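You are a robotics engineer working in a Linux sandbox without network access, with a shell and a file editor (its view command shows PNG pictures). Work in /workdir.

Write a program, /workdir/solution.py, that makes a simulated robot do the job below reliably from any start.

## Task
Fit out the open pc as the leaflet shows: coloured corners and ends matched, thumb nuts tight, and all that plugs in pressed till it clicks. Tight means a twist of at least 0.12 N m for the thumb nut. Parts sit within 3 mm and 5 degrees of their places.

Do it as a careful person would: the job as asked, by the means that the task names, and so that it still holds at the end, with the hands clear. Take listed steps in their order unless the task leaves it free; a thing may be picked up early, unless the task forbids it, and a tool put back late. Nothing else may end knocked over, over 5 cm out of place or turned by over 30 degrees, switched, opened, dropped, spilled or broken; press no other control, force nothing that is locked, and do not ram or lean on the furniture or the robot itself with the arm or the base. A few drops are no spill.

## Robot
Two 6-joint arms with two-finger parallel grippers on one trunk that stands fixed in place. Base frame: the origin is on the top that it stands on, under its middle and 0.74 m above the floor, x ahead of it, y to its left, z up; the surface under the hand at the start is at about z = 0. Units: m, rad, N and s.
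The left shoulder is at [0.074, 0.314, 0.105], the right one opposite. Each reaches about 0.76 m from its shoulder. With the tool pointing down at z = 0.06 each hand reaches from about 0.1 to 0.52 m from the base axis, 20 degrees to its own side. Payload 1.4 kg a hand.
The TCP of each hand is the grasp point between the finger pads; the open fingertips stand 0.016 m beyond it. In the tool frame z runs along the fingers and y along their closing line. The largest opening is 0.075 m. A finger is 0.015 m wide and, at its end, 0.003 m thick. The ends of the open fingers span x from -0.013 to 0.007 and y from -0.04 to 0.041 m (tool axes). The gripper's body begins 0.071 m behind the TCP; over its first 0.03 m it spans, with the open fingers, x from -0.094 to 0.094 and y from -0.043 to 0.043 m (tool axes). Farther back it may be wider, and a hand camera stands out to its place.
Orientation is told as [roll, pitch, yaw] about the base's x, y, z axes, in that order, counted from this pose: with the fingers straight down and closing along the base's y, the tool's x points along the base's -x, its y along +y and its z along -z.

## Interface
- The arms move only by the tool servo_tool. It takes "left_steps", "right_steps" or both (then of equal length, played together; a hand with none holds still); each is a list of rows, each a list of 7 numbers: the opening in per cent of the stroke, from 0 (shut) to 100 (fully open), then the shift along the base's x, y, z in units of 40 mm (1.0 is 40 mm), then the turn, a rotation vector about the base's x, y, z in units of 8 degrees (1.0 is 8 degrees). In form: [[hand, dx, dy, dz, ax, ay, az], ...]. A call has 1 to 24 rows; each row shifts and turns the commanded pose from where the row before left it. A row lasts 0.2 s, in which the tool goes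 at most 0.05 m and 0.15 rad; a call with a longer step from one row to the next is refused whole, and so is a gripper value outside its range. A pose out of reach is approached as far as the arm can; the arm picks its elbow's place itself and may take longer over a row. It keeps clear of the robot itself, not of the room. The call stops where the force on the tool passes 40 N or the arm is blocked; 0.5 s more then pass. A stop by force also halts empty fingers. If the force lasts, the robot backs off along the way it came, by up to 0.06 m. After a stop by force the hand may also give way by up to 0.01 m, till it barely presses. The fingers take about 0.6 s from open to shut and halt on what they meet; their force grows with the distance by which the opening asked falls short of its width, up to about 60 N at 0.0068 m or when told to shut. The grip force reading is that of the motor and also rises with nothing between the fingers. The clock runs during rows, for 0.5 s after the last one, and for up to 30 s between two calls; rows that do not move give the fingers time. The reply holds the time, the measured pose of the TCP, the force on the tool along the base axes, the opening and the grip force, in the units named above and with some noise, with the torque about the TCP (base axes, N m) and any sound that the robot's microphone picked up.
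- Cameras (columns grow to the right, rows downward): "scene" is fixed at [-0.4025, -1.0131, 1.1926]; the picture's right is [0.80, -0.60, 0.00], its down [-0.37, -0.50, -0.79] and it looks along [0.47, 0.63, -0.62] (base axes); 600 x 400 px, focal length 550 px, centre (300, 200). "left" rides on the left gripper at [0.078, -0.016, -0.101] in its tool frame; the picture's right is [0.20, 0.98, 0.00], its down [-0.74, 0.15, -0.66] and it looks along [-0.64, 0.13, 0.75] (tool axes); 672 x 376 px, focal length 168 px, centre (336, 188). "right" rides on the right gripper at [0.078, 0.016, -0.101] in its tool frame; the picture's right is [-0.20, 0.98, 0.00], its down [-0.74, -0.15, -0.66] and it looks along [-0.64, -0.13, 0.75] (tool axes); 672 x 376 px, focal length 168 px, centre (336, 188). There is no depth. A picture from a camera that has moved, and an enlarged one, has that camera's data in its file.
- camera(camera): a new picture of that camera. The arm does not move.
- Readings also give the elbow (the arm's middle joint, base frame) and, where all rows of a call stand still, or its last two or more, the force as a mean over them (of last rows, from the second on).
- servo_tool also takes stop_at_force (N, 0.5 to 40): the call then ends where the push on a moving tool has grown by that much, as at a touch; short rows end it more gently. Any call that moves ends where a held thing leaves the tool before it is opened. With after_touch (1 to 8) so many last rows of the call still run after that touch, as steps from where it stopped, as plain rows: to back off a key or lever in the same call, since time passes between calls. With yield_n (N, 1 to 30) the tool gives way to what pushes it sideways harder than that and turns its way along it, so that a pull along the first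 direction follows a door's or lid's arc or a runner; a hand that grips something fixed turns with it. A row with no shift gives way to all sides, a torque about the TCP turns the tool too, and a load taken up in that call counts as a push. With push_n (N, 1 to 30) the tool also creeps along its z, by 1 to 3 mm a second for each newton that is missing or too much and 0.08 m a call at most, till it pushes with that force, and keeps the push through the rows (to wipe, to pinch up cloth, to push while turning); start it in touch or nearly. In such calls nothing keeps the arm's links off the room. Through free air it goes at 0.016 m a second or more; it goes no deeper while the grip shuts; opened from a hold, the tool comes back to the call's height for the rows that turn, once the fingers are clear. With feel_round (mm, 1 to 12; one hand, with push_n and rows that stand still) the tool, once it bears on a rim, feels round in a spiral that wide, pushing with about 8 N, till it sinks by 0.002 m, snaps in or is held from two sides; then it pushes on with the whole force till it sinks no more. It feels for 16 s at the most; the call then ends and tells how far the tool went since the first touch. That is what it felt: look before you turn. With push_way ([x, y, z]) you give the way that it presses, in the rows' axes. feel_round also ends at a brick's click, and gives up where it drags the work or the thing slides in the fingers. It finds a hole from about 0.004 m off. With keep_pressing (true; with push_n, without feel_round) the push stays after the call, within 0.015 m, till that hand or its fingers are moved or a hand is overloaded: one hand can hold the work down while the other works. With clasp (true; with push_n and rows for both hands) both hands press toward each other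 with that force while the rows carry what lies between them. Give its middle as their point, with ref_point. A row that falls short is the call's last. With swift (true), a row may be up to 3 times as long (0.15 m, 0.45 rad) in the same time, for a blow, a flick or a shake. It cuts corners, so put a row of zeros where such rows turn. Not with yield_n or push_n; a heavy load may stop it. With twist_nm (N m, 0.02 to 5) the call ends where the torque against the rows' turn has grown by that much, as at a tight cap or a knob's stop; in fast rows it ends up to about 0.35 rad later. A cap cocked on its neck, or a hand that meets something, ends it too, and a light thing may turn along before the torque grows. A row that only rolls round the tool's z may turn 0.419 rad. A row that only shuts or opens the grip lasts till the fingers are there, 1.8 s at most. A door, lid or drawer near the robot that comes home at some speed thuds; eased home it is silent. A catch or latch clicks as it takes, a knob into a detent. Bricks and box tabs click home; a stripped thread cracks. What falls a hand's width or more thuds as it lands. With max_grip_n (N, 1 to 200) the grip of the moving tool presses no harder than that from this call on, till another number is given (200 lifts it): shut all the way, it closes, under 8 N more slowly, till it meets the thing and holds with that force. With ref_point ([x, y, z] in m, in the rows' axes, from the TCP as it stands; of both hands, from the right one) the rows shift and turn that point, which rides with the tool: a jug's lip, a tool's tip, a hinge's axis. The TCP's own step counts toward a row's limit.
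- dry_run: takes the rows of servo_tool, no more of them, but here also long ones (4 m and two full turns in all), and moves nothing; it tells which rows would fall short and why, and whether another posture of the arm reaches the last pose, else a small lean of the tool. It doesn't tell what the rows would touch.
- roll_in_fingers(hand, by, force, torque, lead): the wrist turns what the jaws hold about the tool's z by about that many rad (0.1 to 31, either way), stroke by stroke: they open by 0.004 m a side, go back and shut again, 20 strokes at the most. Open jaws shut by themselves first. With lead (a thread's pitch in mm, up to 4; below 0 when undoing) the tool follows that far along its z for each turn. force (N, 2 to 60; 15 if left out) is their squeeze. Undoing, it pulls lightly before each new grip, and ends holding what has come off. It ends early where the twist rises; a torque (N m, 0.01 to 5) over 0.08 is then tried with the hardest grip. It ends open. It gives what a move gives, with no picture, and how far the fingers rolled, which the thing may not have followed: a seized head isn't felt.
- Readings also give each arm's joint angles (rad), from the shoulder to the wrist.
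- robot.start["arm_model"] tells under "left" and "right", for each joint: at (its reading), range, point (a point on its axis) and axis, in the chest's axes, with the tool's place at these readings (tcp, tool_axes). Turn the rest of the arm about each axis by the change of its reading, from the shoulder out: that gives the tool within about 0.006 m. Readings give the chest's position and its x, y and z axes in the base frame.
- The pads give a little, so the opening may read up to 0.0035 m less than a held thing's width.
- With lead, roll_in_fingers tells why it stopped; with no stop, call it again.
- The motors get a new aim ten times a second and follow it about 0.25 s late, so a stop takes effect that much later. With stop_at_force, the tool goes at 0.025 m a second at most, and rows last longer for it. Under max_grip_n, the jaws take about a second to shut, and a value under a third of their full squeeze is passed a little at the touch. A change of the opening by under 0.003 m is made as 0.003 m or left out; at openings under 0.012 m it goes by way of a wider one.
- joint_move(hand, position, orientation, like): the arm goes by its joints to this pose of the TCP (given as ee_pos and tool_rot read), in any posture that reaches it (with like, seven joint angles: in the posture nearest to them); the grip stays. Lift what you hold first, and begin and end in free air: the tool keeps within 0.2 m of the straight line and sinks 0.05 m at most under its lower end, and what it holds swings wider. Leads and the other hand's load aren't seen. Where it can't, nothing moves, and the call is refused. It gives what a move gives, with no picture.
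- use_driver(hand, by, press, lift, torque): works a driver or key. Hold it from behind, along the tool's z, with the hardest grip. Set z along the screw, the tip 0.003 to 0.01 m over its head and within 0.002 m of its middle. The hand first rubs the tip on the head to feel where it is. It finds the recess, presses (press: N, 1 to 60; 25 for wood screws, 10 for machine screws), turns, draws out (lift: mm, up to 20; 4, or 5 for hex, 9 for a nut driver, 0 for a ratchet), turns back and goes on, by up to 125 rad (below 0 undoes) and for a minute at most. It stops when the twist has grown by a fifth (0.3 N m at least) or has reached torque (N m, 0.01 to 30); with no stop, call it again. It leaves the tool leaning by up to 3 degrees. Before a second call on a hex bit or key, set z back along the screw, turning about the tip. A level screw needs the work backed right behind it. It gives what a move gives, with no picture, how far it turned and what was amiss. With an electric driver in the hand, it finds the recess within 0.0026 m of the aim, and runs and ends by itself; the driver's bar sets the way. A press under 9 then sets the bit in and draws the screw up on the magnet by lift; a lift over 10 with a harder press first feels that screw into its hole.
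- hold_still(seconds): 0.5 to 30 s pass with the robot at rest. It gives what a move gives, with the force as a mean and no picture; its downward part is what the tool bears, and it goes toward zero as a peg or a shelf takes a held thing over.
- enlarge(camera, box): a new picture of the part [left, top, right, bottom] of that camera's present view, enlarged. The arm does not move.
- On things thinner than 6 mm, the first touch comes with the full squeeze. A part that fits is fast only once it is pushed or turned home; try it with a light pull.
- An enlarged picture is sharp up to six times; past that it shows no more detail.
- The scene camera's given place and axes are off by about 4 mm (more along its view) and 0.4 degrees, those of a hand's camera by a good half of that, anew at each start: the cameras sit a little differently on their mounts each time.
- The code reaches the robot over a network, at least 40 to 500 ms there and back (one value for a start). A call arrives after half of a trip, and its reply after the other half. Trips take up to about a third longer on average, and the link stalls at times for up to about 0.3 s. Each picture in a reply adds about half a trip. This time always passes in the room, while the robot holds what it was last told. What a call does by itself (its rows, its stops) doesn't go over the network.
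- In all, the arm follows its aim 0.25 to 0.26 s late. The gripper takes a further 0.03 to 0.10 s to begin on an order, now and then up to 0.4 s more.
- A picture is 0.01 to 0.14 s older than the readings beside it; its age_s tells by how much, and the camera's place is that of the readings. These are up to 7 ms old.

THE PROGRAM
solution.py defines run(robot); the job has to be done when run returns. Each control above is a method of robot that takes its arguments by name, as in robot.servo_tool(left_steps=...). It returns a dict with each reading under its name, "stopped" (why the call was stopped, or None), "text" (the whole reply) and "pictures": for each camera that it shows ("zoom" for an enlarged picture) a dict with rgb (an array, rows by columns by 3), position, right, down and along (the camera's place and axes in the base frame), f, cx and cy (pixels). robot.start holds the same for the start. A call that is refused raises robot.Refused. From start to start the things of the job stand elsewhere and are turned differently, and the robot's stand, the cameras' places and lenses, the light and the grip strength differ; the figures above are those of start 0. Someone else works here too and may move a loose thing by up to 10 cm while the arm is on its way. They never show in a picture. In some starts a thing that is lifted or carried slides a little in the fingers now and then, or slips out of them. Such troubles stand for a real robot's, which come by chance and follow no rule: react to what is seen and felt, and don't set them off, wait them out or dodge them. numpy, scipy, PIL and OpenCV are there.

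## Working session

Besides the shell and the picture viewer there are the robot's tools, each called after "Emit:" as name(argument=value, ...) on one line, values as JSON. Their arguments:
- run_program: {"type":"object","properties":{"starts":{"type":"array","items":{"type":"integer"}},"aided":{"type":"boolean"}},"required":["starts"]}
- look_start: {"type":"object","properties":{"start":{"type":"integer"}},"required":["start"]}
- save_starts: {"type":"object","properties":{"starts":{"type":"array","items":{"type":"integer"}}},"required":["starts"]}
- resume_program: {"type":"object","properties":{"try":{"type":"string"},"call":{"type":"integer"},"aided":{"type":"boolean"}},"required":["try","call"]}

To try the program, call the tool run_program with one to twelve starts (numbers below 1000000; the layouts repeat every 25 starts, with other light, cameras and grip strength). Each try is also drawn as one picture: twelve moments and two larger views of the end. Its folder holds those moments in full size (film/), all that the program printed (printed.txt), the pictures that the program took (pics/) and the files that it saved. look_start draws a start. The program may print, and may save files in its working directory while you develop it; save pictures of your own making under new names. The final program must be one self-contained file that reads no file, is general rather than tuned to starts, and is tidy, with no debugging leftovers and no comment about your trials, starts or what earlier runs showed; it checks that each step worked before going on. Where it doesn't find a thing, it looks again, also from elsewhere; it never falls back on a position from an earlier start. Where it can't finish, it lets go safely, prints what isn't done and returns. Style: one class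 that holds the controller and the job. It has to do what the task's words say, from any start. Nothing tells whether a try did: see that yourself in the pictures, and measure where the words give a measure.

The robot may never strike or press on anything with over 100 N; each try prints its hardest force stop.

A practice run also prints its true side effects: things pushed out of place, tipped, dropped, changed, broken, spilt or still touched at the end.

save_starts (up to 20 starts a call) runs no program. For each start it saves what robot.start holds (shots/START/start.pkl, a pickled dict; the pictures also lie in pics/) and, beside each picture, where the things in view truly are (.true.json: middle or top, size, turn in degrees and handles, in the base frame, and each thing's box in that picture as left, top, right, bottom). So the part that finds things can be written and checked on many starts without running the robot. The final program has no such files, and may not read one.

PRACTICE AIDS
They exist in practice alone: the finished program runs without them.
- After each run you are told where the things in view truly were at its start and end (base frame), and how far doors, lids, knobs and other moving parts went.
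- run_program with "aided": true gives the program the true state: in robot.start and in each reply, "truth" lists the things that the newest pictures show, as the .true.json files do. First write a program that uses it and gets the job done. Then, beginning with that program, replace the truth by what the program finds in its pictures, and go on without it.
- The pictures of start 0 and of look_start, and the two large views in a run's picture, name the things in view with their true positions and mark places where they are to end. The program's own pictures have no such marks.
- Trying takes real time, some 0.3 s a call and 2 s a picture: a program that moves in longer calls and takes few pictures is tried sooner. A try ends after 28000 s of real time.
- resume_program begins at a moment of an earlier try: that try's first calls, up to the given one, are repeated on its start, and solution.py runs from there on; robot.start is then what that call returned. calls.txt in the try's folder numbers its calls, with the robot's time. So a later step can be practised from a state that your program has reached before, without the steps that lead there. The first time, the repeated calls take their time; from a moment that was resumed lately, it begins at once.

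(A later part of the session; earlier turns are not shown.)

```bash
cd /workdir && ls && cat dev/sec.sh && wc -l src/*.py && sh dev/sec.sh 047_start82 6.0 | cut -c1-200 | head -150
```

```text
__pycache__
dev
exp
final.sh
mk.sh
pics
runs
shots
solution.py
src
src_c10
src_c11
src_c12
src_c13
src_c14
src_c6
src_c7
src_c8
src_c9
start0
survey.py
survey2.py
#!/bin/sh
awk -v a="== $2" '/^==/{p=index($0,a)==1} p' /workdir/runs/$1/log.txt
   103 src/a_head.py
    96 src/b_solids.py
   233 src/c_models.py
   240 src/d_vision.py
   360 src/d_vision2.py
   237 src/e_arm.py
    55 src/f_map.py
    54 src/f_plan.py
   319 src/g_robot.py
   147 src/h_calib.py
   151 src/i_find.py
   231 src/j_plan.py
    96 src/k_work.py
   208 src/l_look.py
   323 src/m_hand.py
   117 src/n_job.py
  2970 total
== 6.0 memory module
[1072] plan memory module holds [24, 0] ends [3.9 9.3] cost 4.5 left insert
[1072] plan memory module holds [24, 2] ends [3.9 9.3] cost 4.6 left insert
[1078] inspect memory module found 0.60 merit 0.39 [-0.2  0.3  0.   0.4 -1.5  0.1] at [272.9 371.   11.1] rivals 0.31 0.61
[1089] load memory module views 1 found 0.59 width 6.2 [-0.1  0.1 -0.1 -0.1 -0.2 -0.3]
[1089] plan memory module holds [1] ends [3.9 9.3] cost 4.4 left insert
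[1094]    register left found 0.59 [ 0.4 -0.1  0.1] [ 1.2 -0.9 -0.7]
[1095]    register right found 0.45 [-0.2  0.1 -0.1] [ 1.5 -0.5  0.3]
[1095] load memory module views 2 found 0.45 width 6.2 [-0.  -0.1 -0.1  0.4 -0.  -0.8]
[1095] plan memory module holds [1] ends [3.9 9.3] cost 13.2 left hand_over
[1103]    register right found 0.53 [0.1 0.1 0.1] [ 2.7 -1.1  1. ]
[1103] load memory module views 2 found 0.53 width 6.2 [ 0.7 -0.5  1.  -0.2 -0.4  1.6]
[1107] offer found 0.44 [ 0.7  0.2  0.8 -2.2  0.3  0.2]
[1111] offer found 0.39 [ 0.1  0.2  0.1 -0.4 -0.5  0.5]
[1119] load memory module views 1 found 0.31 width 5.9 [-0.1 -0.4  0.  -0.4  0.1 -0.1]
[1119] plan memory module holds [1] ends [3.9 9.3] cost 8.4 right hand_over
[1126]    register left found 0.43 [ 0.2 -0.1 -0.2] [-2.3  2.6  1.5]
[1126] load memory module views 2 found 0.61 width 5.9 [ 0.  -0.2  0.4  0.2 -0.1  0.6]
[1129] offer found 0.48 [ 0.2  0.1  0.   1.6 -0.6  0.1]
[1133] offer found 0.47 [ 0.1 -0.1  0.2 -0.3  1.2 -0. ]
[1142] load memory module views 1 found 0.35 width 6.2 [-0.2 -0.3 -0.1 -1.1 -0.3 -0.2]
[1142] plan memory module holds [1] ends [3.9 9.3] cost 3.9 left insert
[1149]    register left found 0.54 [ 0.3 -0.1  0.1] [ 0.4 -0.9 -0.7]
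[1150]    register right found 0.51 [-0.4  0.1 -0.1] [ 0.8 -0.8  0. ]
[1150] load memory module views 2 found 0.55 width 6.2 [-0.3 -0.3  0.1 -0.1  0.   0. ]
[1155]    register left found 0.54 [ 0.2 -0.1 -0. ] [ 0.7 -1.1 -0.5]
[1156]    register right found 0.49 [-0.4  0.1 -0.1] [ 0.8 -0.7  0. ]
[1156] load memory module views 2 found 0.56 width 6.2 [-0.2 -0.1  0.   0.   0.1  0.1]
[1165] touch [-0.1 -0.2  0.1  0.8 -0.4  6.6] F [ 2.3 -1.2  4.8] 
[1166]    register left found 0.51 [ 0.2 -0.1  0. ] [ 1.3 -0.4 -0.1]
[1167]    register right found 0.49 [-0.3  0.1 -0.1] [ 0.9 -0.2 -0.1]
[1167] load memory module views 2 found 0.52 width 6.2 [-0.5 -0.  -0.  -0.   0.1  0.1]
[1167]   seen [ 0.4 -0.2  0.3  1.5  0.7  6.9] height 7.1 F [ 2.3 -1.2  4.8] rim
[1169] felt F [-3.2  0.9  9.7] {'stopped': None, 'time_s': 2730.9, "left joints allow a turn about the tool's z of": [1.222, -1.396], 'the left tool went since the first touch': [0.0, -0.0002, -0.0032
[1170] anchored [ 0.2 -0.1 -0.1 -0.7 -0.  -1.2] F [ 0.3 -1.3  0.9]
[1171]    register left found 0.50 [ 0.2 -0.1  0. ] [ 0.5 -0.9 -0.8]
[1172]    register right found 0.46 [-0.3  0.1 -0.1] [ 0.6 -0.1 -0.2]
[1172] load memory module views 2 found 0.58 width 6.2 [ 0.4 -1.  -0.3 -0.  -0.   0. ]
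[1172]   seen [ 0.2 -0.7  0.3  0.7  0.5  2.8] height 3.7 F [ 0.3 -1.3  0.9] in
[1173]    press 8 moved [-1.9 -1.3 -1. ] F [ 0.6 -0.2  7.4]
[1174]    press 16 moved [-3.2 -1.  -2.3] F [ 0.8  0.7 14.6]
[1175]    press 22 moved [-3.8 -0.9 -2.9] F [ 1.1  1.4 18.9]
[1176]    press 27 moved [-5.5  0.4 -6.1] F [-1.   1.5 23.5]
[1177]    press 31 moved [-6.5  1.  -9.4] F [ 2.4 -1.1 27. ]
[1178]    press 35 moved [ -7.1   1.2 -10. ] F [ 1.3 -0.8 30.6]
[1179]    press 38 moved [ -7.2   1.3 -10.2] F [-0.9  1.3 33.8]
[1180] STOPPED stopped in row 6 (left hand): the arm was blocked; the commanded pose is now the measured one
[1181] anchored [-0.  -0.1 -0.3 -1.   1.  -0.1] F [-2.9  2.5 -2.2]
[1181]    press 41 moved [-1.4 -1.2 -1.3] F [-2.9  2.5 -2.2]
[1181] pressed 41 F [-2.9  2.5 -2.2] silent
[1182] anchored [ 0.1 -0.   0.   0.2 -0.4 -0.3] F [ 0.9 -1.9  0.4]
[1185]    register left found 0.49 [ 0.1 -0.1  0.1] [ 1.4 -0.2 -1.1]
[1186]    register right found 0.46 [-0.3  0.1 -0.1] [ 0.5  0.  -0.3]
[1186] load memory module views 2 found 0.58 width 6.2 [ 0.1 -0.3  0.1 -0.1  0.   0.1]
[1205] touch [ 0.  -0.1 -0.1 -1.1  0.6  4.2] F [ 3.4 -1.5 -2.3] 
[1206]    register left found 0.52 [0.3 0.  0.8] [ 3.2 -0.5 -1.2]
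[1207]    register right found 0.48 [-0.3  0.1  0.7] [ 2.6 -0.2 -0.2]
[1207] load memory module views 2 found 0.57 width 6.2 [ 0.1 -0.8  0.3 -0.  -0.  -0. ]
[1207]   seen [ 0.1 -0.8  0.3  1.1  0.1  4.5] height 5.4 F [ 3.4 -1.5 -2.3] rim
[1209] felt F [-0.1 -1.3 10.5] {'stopped': None, 'time_s': 2814.0, "left joints allow a turn about the tool's z of": [1.222, -1.396], 'the left tool went since the first touch': [0.0, -0.0001, -0.0023
[1210] anchored [ 0.1 -0.2  0.  -0.6 -0.7 -1.4] F [ 4.2 -3.2  3.1]
[1211]    register left found 0.52 [ 0.1 -0.1  0.8] [ 3.3 -1.1 -0.3]
[1212]    register right found 0.48 [-0.3  0.1  0.7] [ 2.6 -0.1 -0.2]
[1212] load memory module views 2 found 0.57 width 6.2 [ 0.  -0.9 -0.3 -0.1  0.   0.1]
[1212]   seen [ 0.3 -1.4  0.2  1.4  0.2  3. ] height 4.6 F [ 4.2 -3.2  3.1] rim
[1215]    register left found 0.48 [ 0.2 -0.   0.9] [ 3.2 -0.9 -0.9]
[1216]    register right found 0.46 [-0.3  0.1  0.7] [ 2.6 -0.1 -0.3]
[1216] load memory module views 2 found 0.56 width 6.2 [ 0.1 -0.  -0.   0.  -0.   0. ]
[1235] touch [ 0.1 -0.2 -0.  -1.8 -0.3  4.7] F [ 1.5  0.  -2.3] 
[1236]    register left found 0.50 [ 0.  -0.3  1.2] [ 5.5 -0.4 -0.5]
[1236]    register left found 0.46 [0.4 0.1 1.5] [ 5.2 -0.2 -0.3]
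[1236] PC MOVED [ 0.   0.  -1.2 -5.2  0.9  0. ]
[1237]    register right found 0.47 [-0.3  0.1  0.2] [-0.6  0.2 -0.2]
[1237] load memory module views 2 found 0.57 width 6.2 [-0.1 -0.2  0.4 -0.2  0.1  0.5]
[1237]   seen [ 0.2 -0.7 -0.   1.   0.2  4.7] height 5.4 F [ 1.5  0.  -2.3] rim
[1239] felt F [ 0.8 -1.8 10.5] {'stopped': None, 'time_s': 2879.6, "left joints allow a turn about the tool's z of": [1.222, -1.396], 'the left tool went since the first touch': [-0.0002, -0.0001, -0.
[1240] anchored [ 0.2  0.   0.  -0.3 -0.2 -1.3] F [ 2.8 -1.6  1.8]
[1241]    register left found 0.55 [ 0.2 -0.1  0.3] [ 0.3 -0.6 -0.4]
[1242]    register right found 0.46 [-0.3  0.1  0.2] [-0.6  0.3 -0.3]
[1242] load memory module views 2 found 0.56 width 6.2 [ 0.1 -1.9 -0.3  0.  -0.1 -0.4]
[1242]   seen [ 0.3 -1.2  0.2  1.2  0.4  2.5] height 4.0 F [ 2.8 -1.6  1.8] in
[1243]    press 8 moved [-2.3 -0.9 -0.7] F [ 3.  -1.2  9. ]
[1244]    press 16 moved [-3.  -0.9 -1.7] F [ 1.6  0.9 15. ]
[1245]    press 22 moved [-3.9 -0.3 -3. ] F [ 1.7 -0.8 20.7]
[1246]    press 27 moved [-4.9  0.5 -4.6] F [ 1.   1.5 23.6]
[1247]    press 31 moved [-5.2  0.8 -7.1] F [ 3.9 -2.1 27.1]
[1248]    press 35 moved [-5.8  1.1 -8.8] F [ 3.5 -1.8 30.5]
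[1249]    press 38 moved [-6.1  1.2 -9.3] F [ 2.6 -1.2 33.4]
[1250] STOPPED stopped in row 6 (left hand): the arm was blocked; the commanded pose is now the measured one
[1251] anchored [ 0.1 -0.1 -0.1 -0.8  0.4 -0.6] F [ 1.9 -1.3  1.5]
[1251]    press 41 moved [-1.1 -1.4 -0.3] F [ 1.9 -1.3  1.5]
[1251] pressed 41 F [ 1.9 -1.3  1.5] silent
[1252] anchored [-0.   0.  -0.  -0.1  0.2  0.1] F [-0.4  0.1 -0.9]
[1255]    register left found 0.53 [ 0.2 -0.1  0.4] [ 0.7 -0.1 -0.9]
[1256]    register right found 0.46 [-0.3  0.1  0.3] [-0.7  0.3 -0.2]
[1256] load memory module views 2 found 0.57 width 6.2 [ 0.1  0.2  0.   0.   0.  -0. ]
Trying again: the memory module does not go home.
[1258] anchored [ 0.   0.  -0.   0.1 -0.2  0. ] F [ 0.7 -0.7  1.1]
[1262] anchored [-0.1  0.8  0.3  1.5 -3.6 14.4] F [-2.5  2.3 -5.7]
[1262] plan memory module holds [1] ends [4.5 9.3] cost 6.4 left insert
[1268]    register right found 0.47 [-0.1 -0.1  0.2] [ 1.2  6.  -0.9]
[1268] load memory module views 2 found 0.59 width 6.2 [ 0.3  0.  -0.4  1.5 -0.1 -0.3]
[1268] shown memory module refused found 0.58 choice 0 1.00 0.25 0.32 0.11 0.20 0.06 0.12 0.46 0.64
[1268] plan memory module holds [1] ends [4.2 9.2] cost 6.3 left insert
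[1274]    register left found 0.56 [ 0.3 -0.1  0.6] [ 0.7 -1.  -0.8]
[1275]    register right found 0.49 [-0.1  0.   0.5] [ 1.   0.6 -0.2]
[1275] load memory module views 2 found 0.44 width 6.2 [-0.2 -0.1  0.4 -1.3  0.  -0.1]
[1278]    register left found 0.55 [-0.1 -0.3  0.2] [ 0.1 -0.8  0.1]
[1279]    register right found 0.50 [-0.1 -0.   0.4] [ 1.1  0.8 -0.4]
[1279] load memory module views 2 found 0.47 width 6.2 [ 0.2  0.1  0.  -0.5  0.1  1.2]
[1290] touch [-0.2 -0.3  0.   1.  -0.   6.3] F [ 1.6 -0.4  3.7] 
[1291]    register left found 0.53 [ 0.1 -0.1  0.5] [ 0.7 -0.5 -0.3]
[1292]    register right found 0.49 [-0.1  0.   0.4] [ 1.4  0.8 -0.4]
[1292] load memory module views 2 found 0.46 width 6.2 [-0.2 -0.1  0.   0.4 -0.  -0.7]
[1292]   seen [ 0.3 -0.2  0.3  1.1  0.3  6.6] height 6.9 F [ 1.6 -0.4  3.7] rim
[1294] felt F [-2.2 -0.1  9.9] {'stopped': None, 'time_s': 2992.9, "left joints allow a turn about the tool's z of": [2.793, -1.396], 'the left tool went since the first touch': [-0.0001, -0.0002, -0.
[1295] anchored [ 0.2 -0.1 -0.1  0.1 -0.9 -1.6] F [ 0.2  1.  -1.1]
[1296]    register left found 0.50 [ 0.1 -0.1  0.5] [ 0.7 -0.9 -0.4]
[1297]    register right found 0.49 [-0.1  0.   0.4] [ 1.2  0.8 -0.4]
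[1297] load memory module views 2 found 0.50 width 6.2 [ 0.2 -1.3 -0.2 -0.1 -0.1  0.2]
[1297]   seen [ 0.5 -0.5  0.1  1.2 -0.4  3.9] height 4.5 F [ 0.2  1.  -1.1] rim
[1300]    register left found 0.53 [ 0.2 -0.   0.5] [ 0.7 -0.7 -1.2]
[1301]    register right found 0.49 [-0.2  0.   0.4] [ 1.1  0.7 -0.3]
[1301] load memory module views 2 found 0.51 width 6.2 [ 0.1 -0.  -0.  -0.   0.   0. ]
[1320] touch [-0.2 -0.3 -0.   0.7 -0.5  5. ] F [-0.8  1.1 -2.4] 
[1321]    register left found 0.49 [ 0.2 -0.1  0.6] [ 1.5 -0.5 -0.7]
[1322]    register right found 0.48 [-0.1 -0.   0.5] [ 1.6  0.7 -0.4]
[1322] load memory module views 2 found 0.50 width 6.2 [-0.1  0.2  0.  -0.   0.   0.1]
[1322]   seen [-0.  -0.3  0.1  1.5 -0.2  5.3] height 5.6 F [-0.8  1.1 -2.4] rim
[1324] felt F [-1.2 -2.5 10.7] {'stopped': None, 'time_s': 3058.4, "left joints allow a turn about the tool's z of": [2.618, -1.396], 'the left tool went since the first touch': [-0.0004, 0.0, -0.0024
[1325] anchored [ 0.3 -0.1 -0.1 -0.3 -0.4 -1.3] F [ 3.7 -2.8  2.3]
[1326]    register left found 0.54 [ 0.1 -0.   0.5] [ 0.8 -0.8 -0.3]
[1327]    register right found 0.49 [-0.1  0.   0.5] [ 1.3  0.7 -0.2]
[1327] load memory module views 2 found 0.55 width 6.2 [ 0.2 -1.4 -0.2 -0.1 -0.   0.1]
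[1327]   seen [-0.3 -1.   0.1  1.4 -0.   3.3] height 4.4 F [ 3.7 -2.8  2.3] rim
[1330]    register left found 0.53 [ 0.2 -0.1  0.4] [ 0.5 -1.2 -1.5]
[1331]    register right found 0.51 [-0.1 -0.   0.5] [ 1.4  1.  -0.4]
[1331] load memory module views 2 found 0.54 width 6.2 [-0.  -0.  -0.   0.1  0.  -0.1]
[1357] touch [-0.5 -0.4  0.1  1.   0.3  5.3] F [-0.6 -0.1  3.5] 
[1358]    register left found 0.54 [ 0.1 -0.1  0.6] [ 0.7 -1.6 -0.1]
[1359]    register right found 0.50 [-0.1 -0.   0.5] [ 1.2  1.  -0. ]
[1359] load memory module views 2 found 0.47 width 6.2 [-0.3  0.2  0.   0.  -0.  -0.3]
[1359]   seen [-0.3 -0.2  0.2  1.1 -0.   6.8] height 7.1 F [-0.6 -0.1  3.5] rim
[1361] felt F [ 1.3 -2.7 12.2] {'stopped': None, 'time_s': 3138.2, "left joints allow a turn about the tool's z of": [2.618, -1.396], 'the left tool went since the first touch': [-0.0005, -0.0001, -0.
[1362] anchored [ 0.   0.2 -0.   0.3 -0.9 -0.7] F [-4.3  2.9 -2.7]
[1363]    register left found 0.51 [ 0.2 -0.   0.6] [ 1.1 -0.4 -0.9]
[1364]    register right found 0.50 [-0.1  0.   0.6] [1.1 0.8 0.1]
[1364] load memory module views 2 found 0.55 width 6.2 [ 0.2 -1.5  0.2 -0.2 -0.   0.6]
[1364]   seen [-0.1 -1.2  0.4  1.8  0.9  2.4] height 3.7 F [-4.3  2.9 -2.7] in
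[1365]    press 8 moved [-1.9 -1.3 -0.6] F [2.  0.  7.3]
```

```bash
cd /workdir && cat src/m_hand.py
```

```text
    # ------------------------------------------------------------ handling the parts

    def grasp(self, arm, part, grip):
        """Shuts the fingers and checks that the part is between them."""
        opening = arm.opening
        for _ in range(3):
            self.grip(arm, 0)
            if arm.width < grip.width:
                break
        trace('closed width %.1f for %.1f' % (arm.width / MM, grip.width / MM), level=1 if abs(arm.width - grip.width + MM) > MM else 2)  #dbg
        widest = max(grip.width, grip.opening - 2 * SLACK) + (4.5 * MM if grip.width > 0.02 else 2.5 * MM)
        if self.other(arm).load:
            widest = grip.width + 1.5 * MM
        if not max(grip.width - 5.5 * MM, 0.6 * MM if grip.width > THIN else -MM) < arm.width < widest:
            self.grip(arm, opening)
            self.miss(part, "was missed by the fingers")
        arm.load = Record(part=part, pose=inverse(grip.pose), width=grip.width, sure=False, refused=False, found=0)

    def miss(self, part, why):
        """Gives up a try at a part; after two of them it is looked for anew."""
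        part.misses += 1
        if part.misses > 1 and not any(arm.load for arm in self.arms):
            self.lose(part, why, doubted=True)
        raise Trouble(f"the {part.kind.name} {why}")

    def release(self, arm):
        load, arm.load = arm.load, None
        load.part.pose = self.tool(arm) @ load.pose
        self.grip(arm, max(load.width, arm.width) + 2 * SLACK)

    def way_in(self, arm, part, tool):
        """The shift back from a grip on a part along which the open hand comes to it most freely."""
        upward = unit(UP - tool[:3, Y] * tool[Z, Y])
        ways = unit(np.array([upward, upward - tool[:3, Z], -tool[:3, Z]]))
        shifts = ways[:, None] * np.linspace(0.25, 1, 7)[:, None] * HOVER
        tools = shifted(tool, shifts.reshape(-1, 3))
        joints = self.solve(arm, tools)
        room = np.minimum(self.room(arm, joints, arm.opening),
                          room_to_hand(apply(inverse(tools) @ part.pose, part.kind.skin), arm.opening).min(1))
        reached = np.minimum.accumulate(self.reach(arm, joints).reshape(3, -1) > 0.015, 1)
        worth = np.minimum(np.minimum.accumulate(room.reshape(3, -1), 1), 3.5 * MM) + 0.1 * shifts[..., Z]
        return shifts.reshape(-1, 3)[np.where(reached, worth, -1).argmax()]

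    def take(self, arm, part, grip):
        """Picks a part up, unless a close look shows it to lie otherwise."""
        self.chart()
        self.park(self.other(arm))
        self.grip(arm, grip.opening)
        self.chart(part)
        back = self.way_in(arm, part, part.pose @ grip.approach)
        self.chart()
        self.go_near(arm, shifted(part.pose @ grip.approach, back))
        lay = self.inspect(arm, part)
        if lay is None:
            return
        self.chart(part)
        tool = lay @ grip.approach
        self.steer(arm, shifted(tool, 0.75 * back), 1.5 * MM)
        tips = apply(part.pose @ grip.approach, fingertips(arm.opening))
        low = apply(part.pose, part.kind.skin)[:, Z].max() < tips[:, Z].min() + 0.014
        beyond = 4 * MM * (low and room_over(self.levels, tips, 9).min() < 4 * MM)
        if self.creep(arm, shifted(tool, -beyond * unit(back)), 8 * MM) > 3.5 * MM + beyond:
            self.miss(part, "could not be got at")
        if beyond:
            self.relax(arm)
        self.grasp(arm, part, grip)
        self.withdraw(arm, HOVER * UP, 3)
        if arm.width > grip.width + 1.5 * MM:
            arm.load.pose = inverse(grip.approach)
        self.check_load(arm)
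        if grip.width <= THIN:
            view = self.look_over(arm, part.shape, lay, 0.02)
            if fit([view], part.shape, lay, doubt(1, 2), self.scene()).found > arm.load.found:
                self.creep(arm, tool, 8 * MM)
                self.release(arm)
                self.miss(part, "did not come up")
        part.misses = 0

    def shove(self, arm, part, tool, shift):
        """Sets the shut fingertips down in this pose and slides a part along with them, unless it lies otherwise."""
        self.chart()
        self.park(self.other(arm))
        self.grip(arm, 0)
        before = part.pose
        self.go_near(arm, shifted(tool, 0.5 * HOVER * UP))
        lay = self.inspect(arm, part)
        if lay is None:
            return
        tool = shifted(tool, apply(lay, part.shape.middle) - apply(before, part.shape.middle))
        if self.creep(arm, shifted(tool, -7 * MM * UP), 5 * MM) > 11 * MM:
            self.miss(part, "could not be got at")
        start = self.tool(arm)
        joints = self.solve(arm, shifted(start, np.linspace(0, 1, 9)[:, None] * shift))
        leads = FRICTION / STIFFNESS * np.tanh(np.gradient(joints, axis=0) / 0.003)
        leads += deflection(arm.side, joints, 2 * unit(shift) - 4 * UP)
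        try:
            self.glide(arm, joints + leads, 0.15)
        finally:
            trace('shoved', (self.tool(arm) - start)[:3, 3] / MM, 'of', shift / MM, 'F', arm.force)  #dbg
            part.pose = shifted(part.pose, (self.tool(arm) - start)[:3, 3] * [1, 1, 0])
        self.relax(arm)
        self.withdraw(arm, 1.5 * HOVER * UP, 3)
        self.inspect(arm, part)

    def set_down(self, arm, frame):
        """Stands the held part on the table."""
        self.chart()
        self.park(self.other(arm))
        self.go_near(arm, shifted(frame @ inverse(arm.load.pose), 0.5 * HOVER * UP))
        self.check_load(arm)
        if self.creep(arm, shifted(frame @ inverse(arm.load.pose), -4 * MM * UP), 5 * MM) > 11 * MM:
            raise Trouble(f"something lies where the {arm.load.part.kind.name} was to be set down")
        self.relax(arm)
        self.release(arm)
        self.withdraw(arm, HOVER * UP)

    def put_down(self, arm):
        """Lays the held part on the table, on a side of its own if the grip allows."""
        load, part = arm.load, arm.load.part
        self.chart()
        part.kind = tumbled(part.kind)
        hanging = spin(Y, np.array([-30, 0, 30]) * DEG) @ DOWNWARD @ load.pose[:3, :3]
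        turns = spin(Z, np.arange(8)[:, None] * 45 * DEG) @ np.r_[part.kind.rests, hanging]
        points = apply(pose(turns.reshape(-1, 3, 3)), part.shape.skin)
        feet = np.c_[points.mean(1)[:, :2], points[..., Z].min(1)]
        spots = self.free_spots(length(part.shape.high - part.shape.low) / 2, 5, least=-1)
        frames = pose(turns.reshape(-1, 3, 3), spots[:, None] - feet).reshape(-1, 4, 4)
        shaky = 10 * (np.arange(turns.shape[1]) >= len(part.kind.rests)) + 60 * np.ptp(points[:turns.shape[1], :, Z], axis=1)
        costs = self.rate_picks(arm, part.kind, frames, grip_of(load)).reshape(-1, len(shaky)) + shaky
        if np.isinf(costs.min()):
            raise Trouble(f"there is no place to put the {part.kind.name} down")
        self.set_down(arm, frames[costs.argmin()])

    def hand_over(self, giver, joints, grip):
        """Passes the held part to the other hand."""
        taker, part = self.other(giver), giver.load.part
        self.chart()
        self.park(taker)
        wider = as_grips([(grip.pose, grip.width + 0.01, 0)])
        room = min(room_between(grip_of(giver.load), wider).min(),
                   room_to_hand(apply(inverse(grip.pose), part.kind.skin), wider.opening[0]).min())
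        self.grip(taker, wider.opening[0] if room > MM else grip.opening)
        self.go_near(giver, self.links(giver, joints).tool)
        before = giver.load.pose
        self.fit_load(giver, self.load_views(giver), [])
        if not giver.load.sure:
            return self.show_load(giver)
        if length(apply(giver.load.pose @ grip.pose, PAD) - apply(before @ grip.pose, PAD)) > 6 * MM:
            return
        frame = self.feel_load(giver)
        offer = joined(part.shape, [(fingers_shape(round(giver.width, 4)), inverse(giver.load.pose))])
        points = np.r_[part.shape.skin, apply(inverse(giver.load.pose), [[0, 0, -0.02], [0, 0, TIP]])]
        self.go_near(taker, frame @ grip.pose @ BACK)
        for back in (0.6, 0):
            self.feel_load(giver)
            view = self.look_at(taker, apply(frame, points), 0.02)
            del view.own[1]
            spread = about(pose(position=-part.shape.middle), doubt(0.6, 3 if back else 1.5))
            seen = home_in([view], offer, frame, spread, [], self.random, 0.3)
            trace('offer found %.2f' % seen.found, steps(frame, seen.pose))  #dbg
            shot([view], offer, seen.pose, [], 'offer')  #dbg
            if seen.found > 0.2:
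                frame = seen.pose
            elif not back:
                raise Trouble(f"the {taker.name} hand could not make out the {part.kind.name}")
            if self.creep(taker, frame @ grip.pose @ pose(position=[0, 0, -back * HOVER]), 8 * MM) > 3 * MM:
                raise Trouble(f"the {taker.name} hand could not get at the {part.kind.name}")
        self.grasp(taker, part, grip)
        self.release(giver)
        self.withdraw(giver, -HOVER * self.tool(giver)[:3, Z])
        self.glide(giver, self.route(giver, self.parking(giver)) or [giver.joints])
        self.check_load(taker)

    def insert(self, arm, seat):
        """Brings the held part over its seat and fits it, unless a look shows that its grip won't do."""
        load, part, kind = arm.load, arm.load.part, arm.load.part.kind
        self.chart()
        if load.refused:
            return self.show_load(arm)
        self.park(self.other(arm))
        turn = self.rate_seats(arm, kind, self.seat_poses(kind, seat), grip_of(load)).argmin()
        place = pose(position=seat) @ kind.turns[turn]
        self.go_near(arm, holding(load, self.pc.pose @ place, kind.entry + 0.012))
        hands = self.post_witness(arm, part.shape, shifted(self.pc.pose @ place, kind.entry * UP))
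        seen = self.sight_seat(hands, place)
        if not load.sure:
            return self.show_load(arm)
        if not self.can_seat(arm, place):
            return
        self.steer(arm, holding(load, seen, kind.entry + 0.007), 1.5 * MM)
        clicks = self.clicks
        seen = self.push_home(hands, place)
        self.release(arm)
        part.pose = self.pc.pose @ place @ inverse(seen) @ part.pose
        self.withdraw(arm, 0.7 * HOVER * UP, 3)
        if kind.clicks and self.clicks <= clicks:
            self.lose(part, "came out again")
        height = 0 if kind.clicks else self.check_seated(hands, part, place)
        part.seat, part.pose = seat, shifted(self.pc.pose @ place, (height if kind.proud else 0) * UP)

    def can_seat(self, arm, place):
        """Tells whether the hand has the reach and the room to bring its load, as it now sits, into this place."""
        return self.rate_seats(arm, arm.load.part.kind, (self.pc.pose @ place)[None], grip_of(arm.load)).min() < np.inf

    def lodging(self, arm, seen):
        """How high the held part stands over a place, and whether it has entered that or is on its rim."""
        kind, local = arm.load.part.kind, inverse(seen) @ self.tool(arm) @ arm.load.pose
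        height, aside = apply(local, kind.shape.foot)[:, Z].max(), length(local[:2, 3])
        near = kind.proud - (6 if kind.clicks else 3) * MM < height < kind.entry + 2.5 * MM and aside < (2.5 if kind.round else 3.5) * MM
        entered = near and height < 0.65 * kind.entry + 0.2 * kind.proud
        trace('  seen', steps(seen, self.tool(arm) @ arm.load.pose), 'height %.1f' % (height / MM), 'F', arm.force, 'in' if entered else 'rim' if near else '')  #dbg
        return Record(height=height, entered=entered, on_rim=near and not entered)

    def push_home(self, hands, place):
        """Feels the held part into its place and presses it; gives the place as the hand's readings have it."""
        arm, clicks = hands[0], self.clicks
        load, kind = arm.load, arm.load.part.kind
        seen, vain = self.sight_seat(hands, place), 0
        for peck in PECKS:
            aim = shifted(seen, peck * spin(Z, self.random.uniform(0, 2 * math.pi))[:, X])
            self.steer(arm, holding(load, aim, kind.entry + 0.003), 0.5 * MM, [1, 1, 0.25])
            self.creep(arm, holding(load, aim, -3 * MM), 3 * MM)
            trace('touch', steps(seen, self.tool(arm) @ load.pose), 'F', arm.force, 'click' if self.clicks > clicks else '')  #dbg
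            for may_feel in (kind.force > FEEL, False):
                if self.clicks > clicks:
                    self.relax(arm)
                    return seen
                seen = self.sight_seat(hands, place)
                lodged = self.lodging(arm, seen)
                if not (may_feel and lodged.on_rim):
                    break
                self.feel_in(arm)
            if load.found < 0.2 and not kind.clicks:
                raise Trouble(f"the {kind.name} has shifted in the fingers")
            if lodged.entered or (lodged.on_rim and peck and kind.entry < 0.01):
                miss = (seen - self.tool(arm) @ load.pose)[:3, 3] * [1, 1, 0]
                self.press(arm, kind.force, 3 * miss / max(length(miss), 0.8 * MM), clicks)
                if self.clicks > clicks or not kind.clicks:
                    return seen
                vain += 1
            else:
                self.relax(arm)
                vain += lodged.height > kind.entry + 2.5 * MM
            self.withdraw(arm, (kind.entry + 4 * MM - min(lodged.height, kind.entry)) * UP, 2)
            seen = self.sight_seat(hands, place)
            if vain > 1 or not self.can_seat(arm, place):
                break
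        load.refused = True
        raise Trouble(f"the {kind.name} does not go home")

    # ------------------------------------------------------------ the thumb nuts

    def plan_strokes(self, nut):
        """The arm that can turn a nut farthest in one grip, and the tool's poses on that stroke in the nut's axes."""
        self.chart(nut)
        turns = pose(spin(Z, np.arange(0, -360, -10) * DEG), [0, 0, 0.0295])
        best = Record(worth=0)
        for arm, tilt in itertools.product(self.arms, range(0, 41, 8)):
            grips = turns @ pose(spin(Y, -tilt * DEG) @ DOWNWARD) @ pose(position=[0, 0, -TIP])
            costs = self.rate(arm, self.pc.pose @ pose(position=nut.seat) @ grips, np.full(36, 0.016), np.full(36, 0.033), 0.02)
            order = np.roll(np.arange(36), -costs.argmax())
            run = max(np.split(order, np.nonzero(np.isinf(costs[order]))[0]), key=len)[1:]
            run = run[max(len(run) - 18, 0) // 2:][:18]
            worth = (len(run) - 1) * (1 - tilt / 55) - costs[run].mean() if len(run) > 3 else 0
            if worth > best.worth:
                best = Record(worth=worth, arm=arm, grips=grips[run])
        if best.worth == 0:
            raise Trouble("no way was found to turn the thumb nut")
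        trace('strokes', best.arm.name, 'tilt %.0f' % (math.acos(-best.grips[0][Z, Z]) / DEG), 'run', len(best.grips))  #dbg
        return best.arm, best.grips

    def stroke(self, arm, tools, twist):
        """Grips a nut, turns it through these poses and goes back open; gives the angle and whether the twist stopped it."""
        start, joints = self.tool(arm), self.solve(arm, tools)
        if length((tools[0] - start)[:3, 3] * [1, 1, 0.7]) > 2.5 * MM:
            self.steer(arm, tools[0], 1.5 * MM, [1, 1, 0.6])
        leads = np.linspace(1, 1.5, len(joints))[:, None] * deflection(arm.side, joints, -2.5 * UP)
        leads[-1] = 0
        arm.opening = 0
        reply = self.send(arm, np.r_[[arm.aim], self.paced(arm, (joints + leads)[1:])], twist_nm=twist)
        tight, width, end = "torque" in str(reply["halt"]), arm.width, self.tool(arm)
        reached = length(gap(tools, end)[:, :3]).argmin()
        trace('stroke %.0f' % (length(gap(start, end)[:3]) / DEG), 'w %.1f tq' % (width / MM), arm.torque[2] * 1e3, 'F', arm.force, (start - tools[0])[:3, 3] / MM, (end - tools[reached])[:3, 3] / MM, 'tight' if tight else reply['halt'] or '', level=1.5)  #dbg
        if not tight:
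            self.unhindered(arm, reply)
        if abs(width - 0.0155) > 3 * MM:
            raise Trouble("the fingers missed the thumb nut")
        arm.opening = 0.033
        back = self.solve(arm, shifted(tools[reached::-1], np.minimum(np.arange(reached, -1, -1), 2)[:, None] * MM * UP))
        self.unhindered(arm, self.send(arm, np.r_[[arm.aim], self.paced(arm, back + arm.trim)], 1))
        if reached > 2:
            self.learn(arm, tools[0])
        return length(gap(start, end)[:3]), tight

    def tighten(self, nut):
        """Screws a nut down on its stud; tells whether it is tight."""
        arm, grips = self.plan_strokes(nut)
        place = pose(position=nut.seat)
        left = max(gap(self.pc.pose @ place, nut.pose)[5], 0)
        self.chart()
        self.park(self.other(arm))
        self.grip(arm, 0.033)
        self.go_near(arm, shifted(self.pc.pose @ place @ grips[0], (left + 0.018) * UP))
        seen = self.as_read(self.seat_views([arm], nut, place)[0], place)
        tools = lambda: shifted(seen, max(left, 0) * UP) @ grips
        stops = 0
        try:
            if self.creep(arm, tools()[0], 8 * MM) > 4 * MM:
                raise Trouble("the fingers met something over the thumb nut")
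            while stops < 2 and left > -3 * MM:
                angle, tight = self.stroke(arm, tools(), TIGHT if left > -MM else 0.8 * TIGHT)
                left -= PITCH * max(angle, 0.5) / (2 * math.pi)
                stops = stops + 1 if tight else 0
        finally:
            self.grip(arm, 0.033)
        trace('tightened: left %.1f stops %d' % (left / MM, stops))  #dbg
        self.withdraw(arm, 0.7 * HOVER * UP)
        nut.pose = shifted(self.pc.pose @ place, max(left, 0) * UP)
        hands = self.post_witness(arm, nut.shape, nut.pose)
        height = self.check_seated(hands, nut, place)
        nut.pose = shifted(self.pc.pose @ place, max(height, 0) * UP)
        return height < 1.8 * MM and stops == 2
```

```bash
cd /workdir && sh dev/sec.sh 047_start82 6.0 | cut -c1-200 | tail -n +150 | grep -v register | head -120; cat src/k_work.py
```

```text
[1365]    press 8 moved [-1.9 -1.3 -0.6] F [2.  0.  7.3]
[1366]    press 16 moved [-2.  -1.2 -1.4] F [ 1.9  0.7 15.1]
[1367]    press 22 moved [-2.1 -1.1 -2.2] F [-0.8  1.7 18.9]
[1368]    press 27 moved [-3.2 -0.7 -4.2] F [-2.1  2.1 23.6]
[1369]    press 31 moved [-4.4 -0.  -8.1] F [ 3.   0.2 28.5]
[1370]    press 35 moved [-4.8  0.3 -9.1] F [ 1.5  0.2 30.9]
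[1371]    press 38 moved [-4.9  0.3 -9.3] F [ 2.  -0.2 33.3]
[1372]    press 41 moved [-4.8  0.3 -9.7] F [ 0.6 -0.1 36.2]
[1372] pressed 41 F [ 0.6 -0.1 36.2] silent
[1373] anchored [ 0.7 -1.3 -0.3 -4.8 -0.8 -8.6] F [ 2.4 -1.6  3.7]
[1377] load memory module views 2 found 0.59 width 6.2 [ 0.1 -0.3  0.1 -0.   0.   0.1]
[1397] touch [-0.2 -0.4  0.1 -1.2  0.6  3.6] F [-0.8  0.7 -5.2] 
[1399] load memory module views 2 found 0.49 width 6.2 [ 0.1 -0.7  0.4 -0.3  0.1  0.6]
[1399]   seen [-0.4 -1.4 -0.   1.4  0.   4.3] height 6.0 F [-0.8  0.7 -5.2] rim
[1401] felt F [-2.9  1.   9.7] {'stopped': None, 'time_s': 3222.2, "left joints allow a turn about the tool's z of": [2.618, -1.396], 'the left tool went since the first touch': [0.0, 0.0001, -0.0021]
[1402] anchored [ 0.1 -0.1  0.2  0.1 -0.5 -1.5] F [ 1.2 -1.1  1.1]
[1404] load memory module views 2 found 0.59 width 6.2 [-0.2 -0.3 -0.1  0.1 -0.  -0.5]
[1404]   seen [-0.3 -1.4  0.1  1.3 -0.1  2.6] height 4.2 F [ 1.2 -1.1  1.1] in
[1405]    press 8 moved [-2.5  0.4 -0.8] F [-0.2  0.3  6.3]
[1406]    press 16 moved [-2.3  0.5 -1.8] F [ 2.2 -0.9 15.8]
[1407]    press 22 moved [-2.5  0.6 -2.7] F [ 1.8  0.  19.3]
[1408]    press 27 moved [-3.2  1.6 -4.2] F [ 0.9 -0.1 24.6]
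[1409]    press 31 moved [-3.9  1.9 -7.8] F [ 0.5  0.5 26.1]
[1410]    press 35 moved [-3.8  1.7 -8.6] F [-0.3  0.  30.3]
[1411]    press 38 moved [-3.9  1.7 -9. ] F [ 0.2  0.7 33. ]
[1412]    press 41 moved [-3.9  1.8 -9.5] F [ 2.  -0.9 36.6]
[1412] pressed 41 F [ 2.  -0.9 36.6] silent
[1413] anchored [ 1.  -1.3 -0.3 -4.2 -1.9 -8.8] F [ 3.8 -1.5  3.7]
[1417] load memory module views 2 found 0.56 width 6.2 [ 0.1  0.3 -0.1 -0.2 -0.   0.4]
Trying again: the memory module does not go home.
[1419] anchored [ 0.   0.   0.   0.2 -0.  -0.1] F [ 0.2  0.5 -0.4]
[1423] anchored [ 0.3 -0.4 -0.2 -0.8  0.6 -3.8] F [ 3.  -1.8  1.6]
[1423] plan memory module holds [1] ends [5.  9.4] cost 8.3 left insert
[1429] load memory module views 2 found 0.67 width 6.2 [-0.3 -0.4 -0.4  0.7  0.1 -0.7]
[1429] shown memory module refused found 0.68 choice 0 1.00 0.17 0.17 0.14 0.14 0.05 0.09 0.53 0.67
[1429] plan memory module holds [1] ends [4.9 9.1] cost 14.5 left hand_over
[1437] load memory module views 2 found 0.54 width 6.2 [ 0.2  0.   0.9 -0.4 -0.4  0.1]
[1441] offer found 0.68 [ 0.3 -0.1  0.1 -1.2 -1.8 -0.4]
[1445] offer found 0.62 [-0.1 -0.2 -0.1 -0.2 -0.2 -0.4]
[1454] load memory module views 1 found 0.57 width 6.2 [-0.3  0.9  0.1 -0.7 -0.  -1.1]
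[1454] plan memory module holds [1] ends [5.  9.4] cost 10.0 right hand_over
[1460] load memory module views 2 found 0.64 width 6.2 [ 0.5 -0.6  0.   0.9  0.  -2. ]
[1465] offer found 0.48 [ 0.   0.8 -0.1 -3.6  1.   0.9]
[1468] offer found 0.46 [-0.1  0.3 -0.6 -1.2 -0.7  0.8]
[1476] load memory module views 1 found 0.48 width 6.2 [-0.3  0.7 -0.1  0.6 -0.3 -0.8]
[1476] plan memory module holds [1] ends [4.7 9.3] cost 4.8 left insert
[1489] load memory module views 2 found 0.45 width 5.9 [-0.1 -0.2  0.3  0.  -0.   0.2]
FAILED memory module Budget('calls')
[1498] load memory module views 1 found 0.46 width 5.9 [ 0.   0.3 -0.   0.2 -0.1 -0.5]
[1509] anchored [-0.  -0.  -0.   0.   0.2 -0.2] F [ 0.1 -0.6  0.7]
[1512] anchored [-0.  -0.  -0.  -0.1  0.1  0. ] F [-0.3 -0.7  0.3]

    # ------------------------------------------------------------ moving finely

    def ease(self, arm, joints, rest=3):
        """A short smooth move of the command to these joint angles."""
        start = unchain(arm.side, arm.aim)
        step = gap(arm.aim, chain(arm.side, joints).tool)
        count = 4 + int(max(length(step[:3]) / 0.06, length(step[3:]) / 0.02))
        shares = (1 - np.cos(np.arange(1, count + 1) * math.pi / count)) / 2
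        return self.send(arm, chain(arm.side, start + shares[:, None] * (joints - start)).tool, rest)

    def learn(self, arm, tool):
        """Learns by how much the joints trail on their way to this pose; gives what is left to go."""
        arm.trim = np.clip(arm.trim + 0.8 * (self.solve(arm, tool) - arm.joints - arm.play), -0.1, 0.1)
        here = self.tool(arm)
        trace('   step z %.1f left' % (here[2, 3] / MM), (tool - here)[:3, 3] / MM, 'rot', gap(here, tool)[:3] / DEG, 'F', arm.force, 'lead', (unchain(arm.side, arm.aim) - arm.joints) * 1e3, level=2)  #dbg
        return Record(shift=(tool - here)[:3, 3], turn=length(gap(here, tool)[:3]))

    def step_to(self, arm, tool):
        joints = self.solve(arm, tool)
        if self.reach(arm, joints) < 0:
            raise Trouble(f"the {arm.name} arm is at the end of its reach")
        self.unhindered(arm, self.ease(arm, np.clip(joints + arm.trim, JOINT_LOW, JOINT_HIGH)))
        return self.learn(arm, tool)

    def relax(self, arm):
        """Takes the push off the hand and leaves it where it is."""
        arm.trim = np.zeros(6)
        self.ease(arm, arm.joints, 2)

    def steer(self, arm, tool, within, weights=1):
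        """Brings the tool to this pose in free air."""
        for _ in range(7):
            left = self.step_to(arm, tool)
            if length(left.shift * weights) < within and left.turn < 12 * within:
                break

    def creep(self, arm, tool, stride):
        """Goes straight to this pose step by step; gives how far short of it something stopped the hand."""
        start = self.tool(arm)[:3, 3]
        way, distance = unit(tool[:3, 3] - start), length(tool[:3, 3] - start)
        left, stalls = distance, 0
        for _ in range(int(distance / stride) + 10):
            before = left
            self.step_to(arm, shifted(tool, -way * max(left - stride, 0)))
            left, strain = (tool[:3, 3] - self.tool(arm)[:3, 3]) @ way, -arm.force @ way - 4 * length(way[:2])
            stalls = (stalls + 1 + (strain > 5.5)) * (before - left < 0.4 * stride and strain > 2.5)
            if left < 0.6 * MM or stalls > 1:
                break
        return left

    def feel_in(self, arm):
        """Bears the held part on a rim and feels round till it sinks in; the command leads so that the hand keeps its tilt."""
        self.ease(arm, arm.joints + deflection(arm.side, arm.joints, -FEEL * UP), 1)
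        reply = self.send(arm, np.zeros((0, 4, 4)), 2, push_n=FEEL + 2, feel_round=3, push_way=list(-UP))
        trace('felt', 'F', arm.force, {k: v for k, v in reply.items() if k not in ('text', 'pictures') and not k.startswith(('left_', 'right_', 'chest'))})  #dbg
        if not reply["halt"]:
            self.anchor(arm)
        arm.trim = np.zeros(6)

    def press(self, arm, most, aside, clicks):
        """Presses the held part down ever harder, and with a force aside, till more clicks are heard or the force is at its most."""
        joints = arm.joints
        lean = lambda force: self.ease(arm, joints + deflection(arm.side, joints, force), 2)
        for force in (8, 16, 22, 27, 31, 35, 38, 41, 44, 47, 50):
            borne = arm.force[Z]
            halted = lean(aside - force * UP)["halt"] or (force > 31 and arm.force[Z] < borne - 12)
            trace('   press', force, 'moved', (self.tool(arm) - self.links(arm, joints).tool)[:3, 3] / MM, 'F', arm.force, level=1.5)  #dbg
            if halted or self.clicks > clicks or arm.force[Z] > most or force > 1.4 * most:
                break
        trace('pressed', force, 'F', arm.force, 'click' if self.clicks > clicks else 'silent')  #dbg
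        if force > 31:
            self.anchor(arm)
        elif force > 8 and not halted:
            lean(-3 * UP)
        self.relax(arm)

    def withdraw(self, arm, shift, rest=0):
        """Moves the hand straight by this shift; it turns where the arm can't keep it as it is."""
        if length(shift) > MM:
            joints = self.displaced(arm, self.tool(arm), np.linspace(0, 1, 9)[1:, None] * shift)
            arm.trim = FRICTION / STIFFNESS * np.tanh((joints[-1] - arm.joints) / 0.02)
            if arm.load:
                arm.trim += deflection(arm.side, arm.joints, 1.5 * UP)
            self.glide(arm, np.clip(joints + arm.trim, JOINT_LOW, JOINT_HIGH), 0.3, rest)

    def go_near(self, arm, tool):
        """Brings the tool to this pose by a clear way, the last of it slowly, and lets it settle there."""
        self.attempt = arm, self.solve(arm, tool)
        if np.abs(self.solve(arm, tool) - arm.joints).max() > 0.12:
            shift = self.headroom(arm, tool)
            above = self.displaced(arm, tool, shift[None])[0]
            self.travel(arm, above)
            if shift.any():
                self.steer(arm, self.links(arm, above).tool, 4 * MM, [1, 1, 0.3])
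        self.steer(arm, tool, 3 * MM)
```

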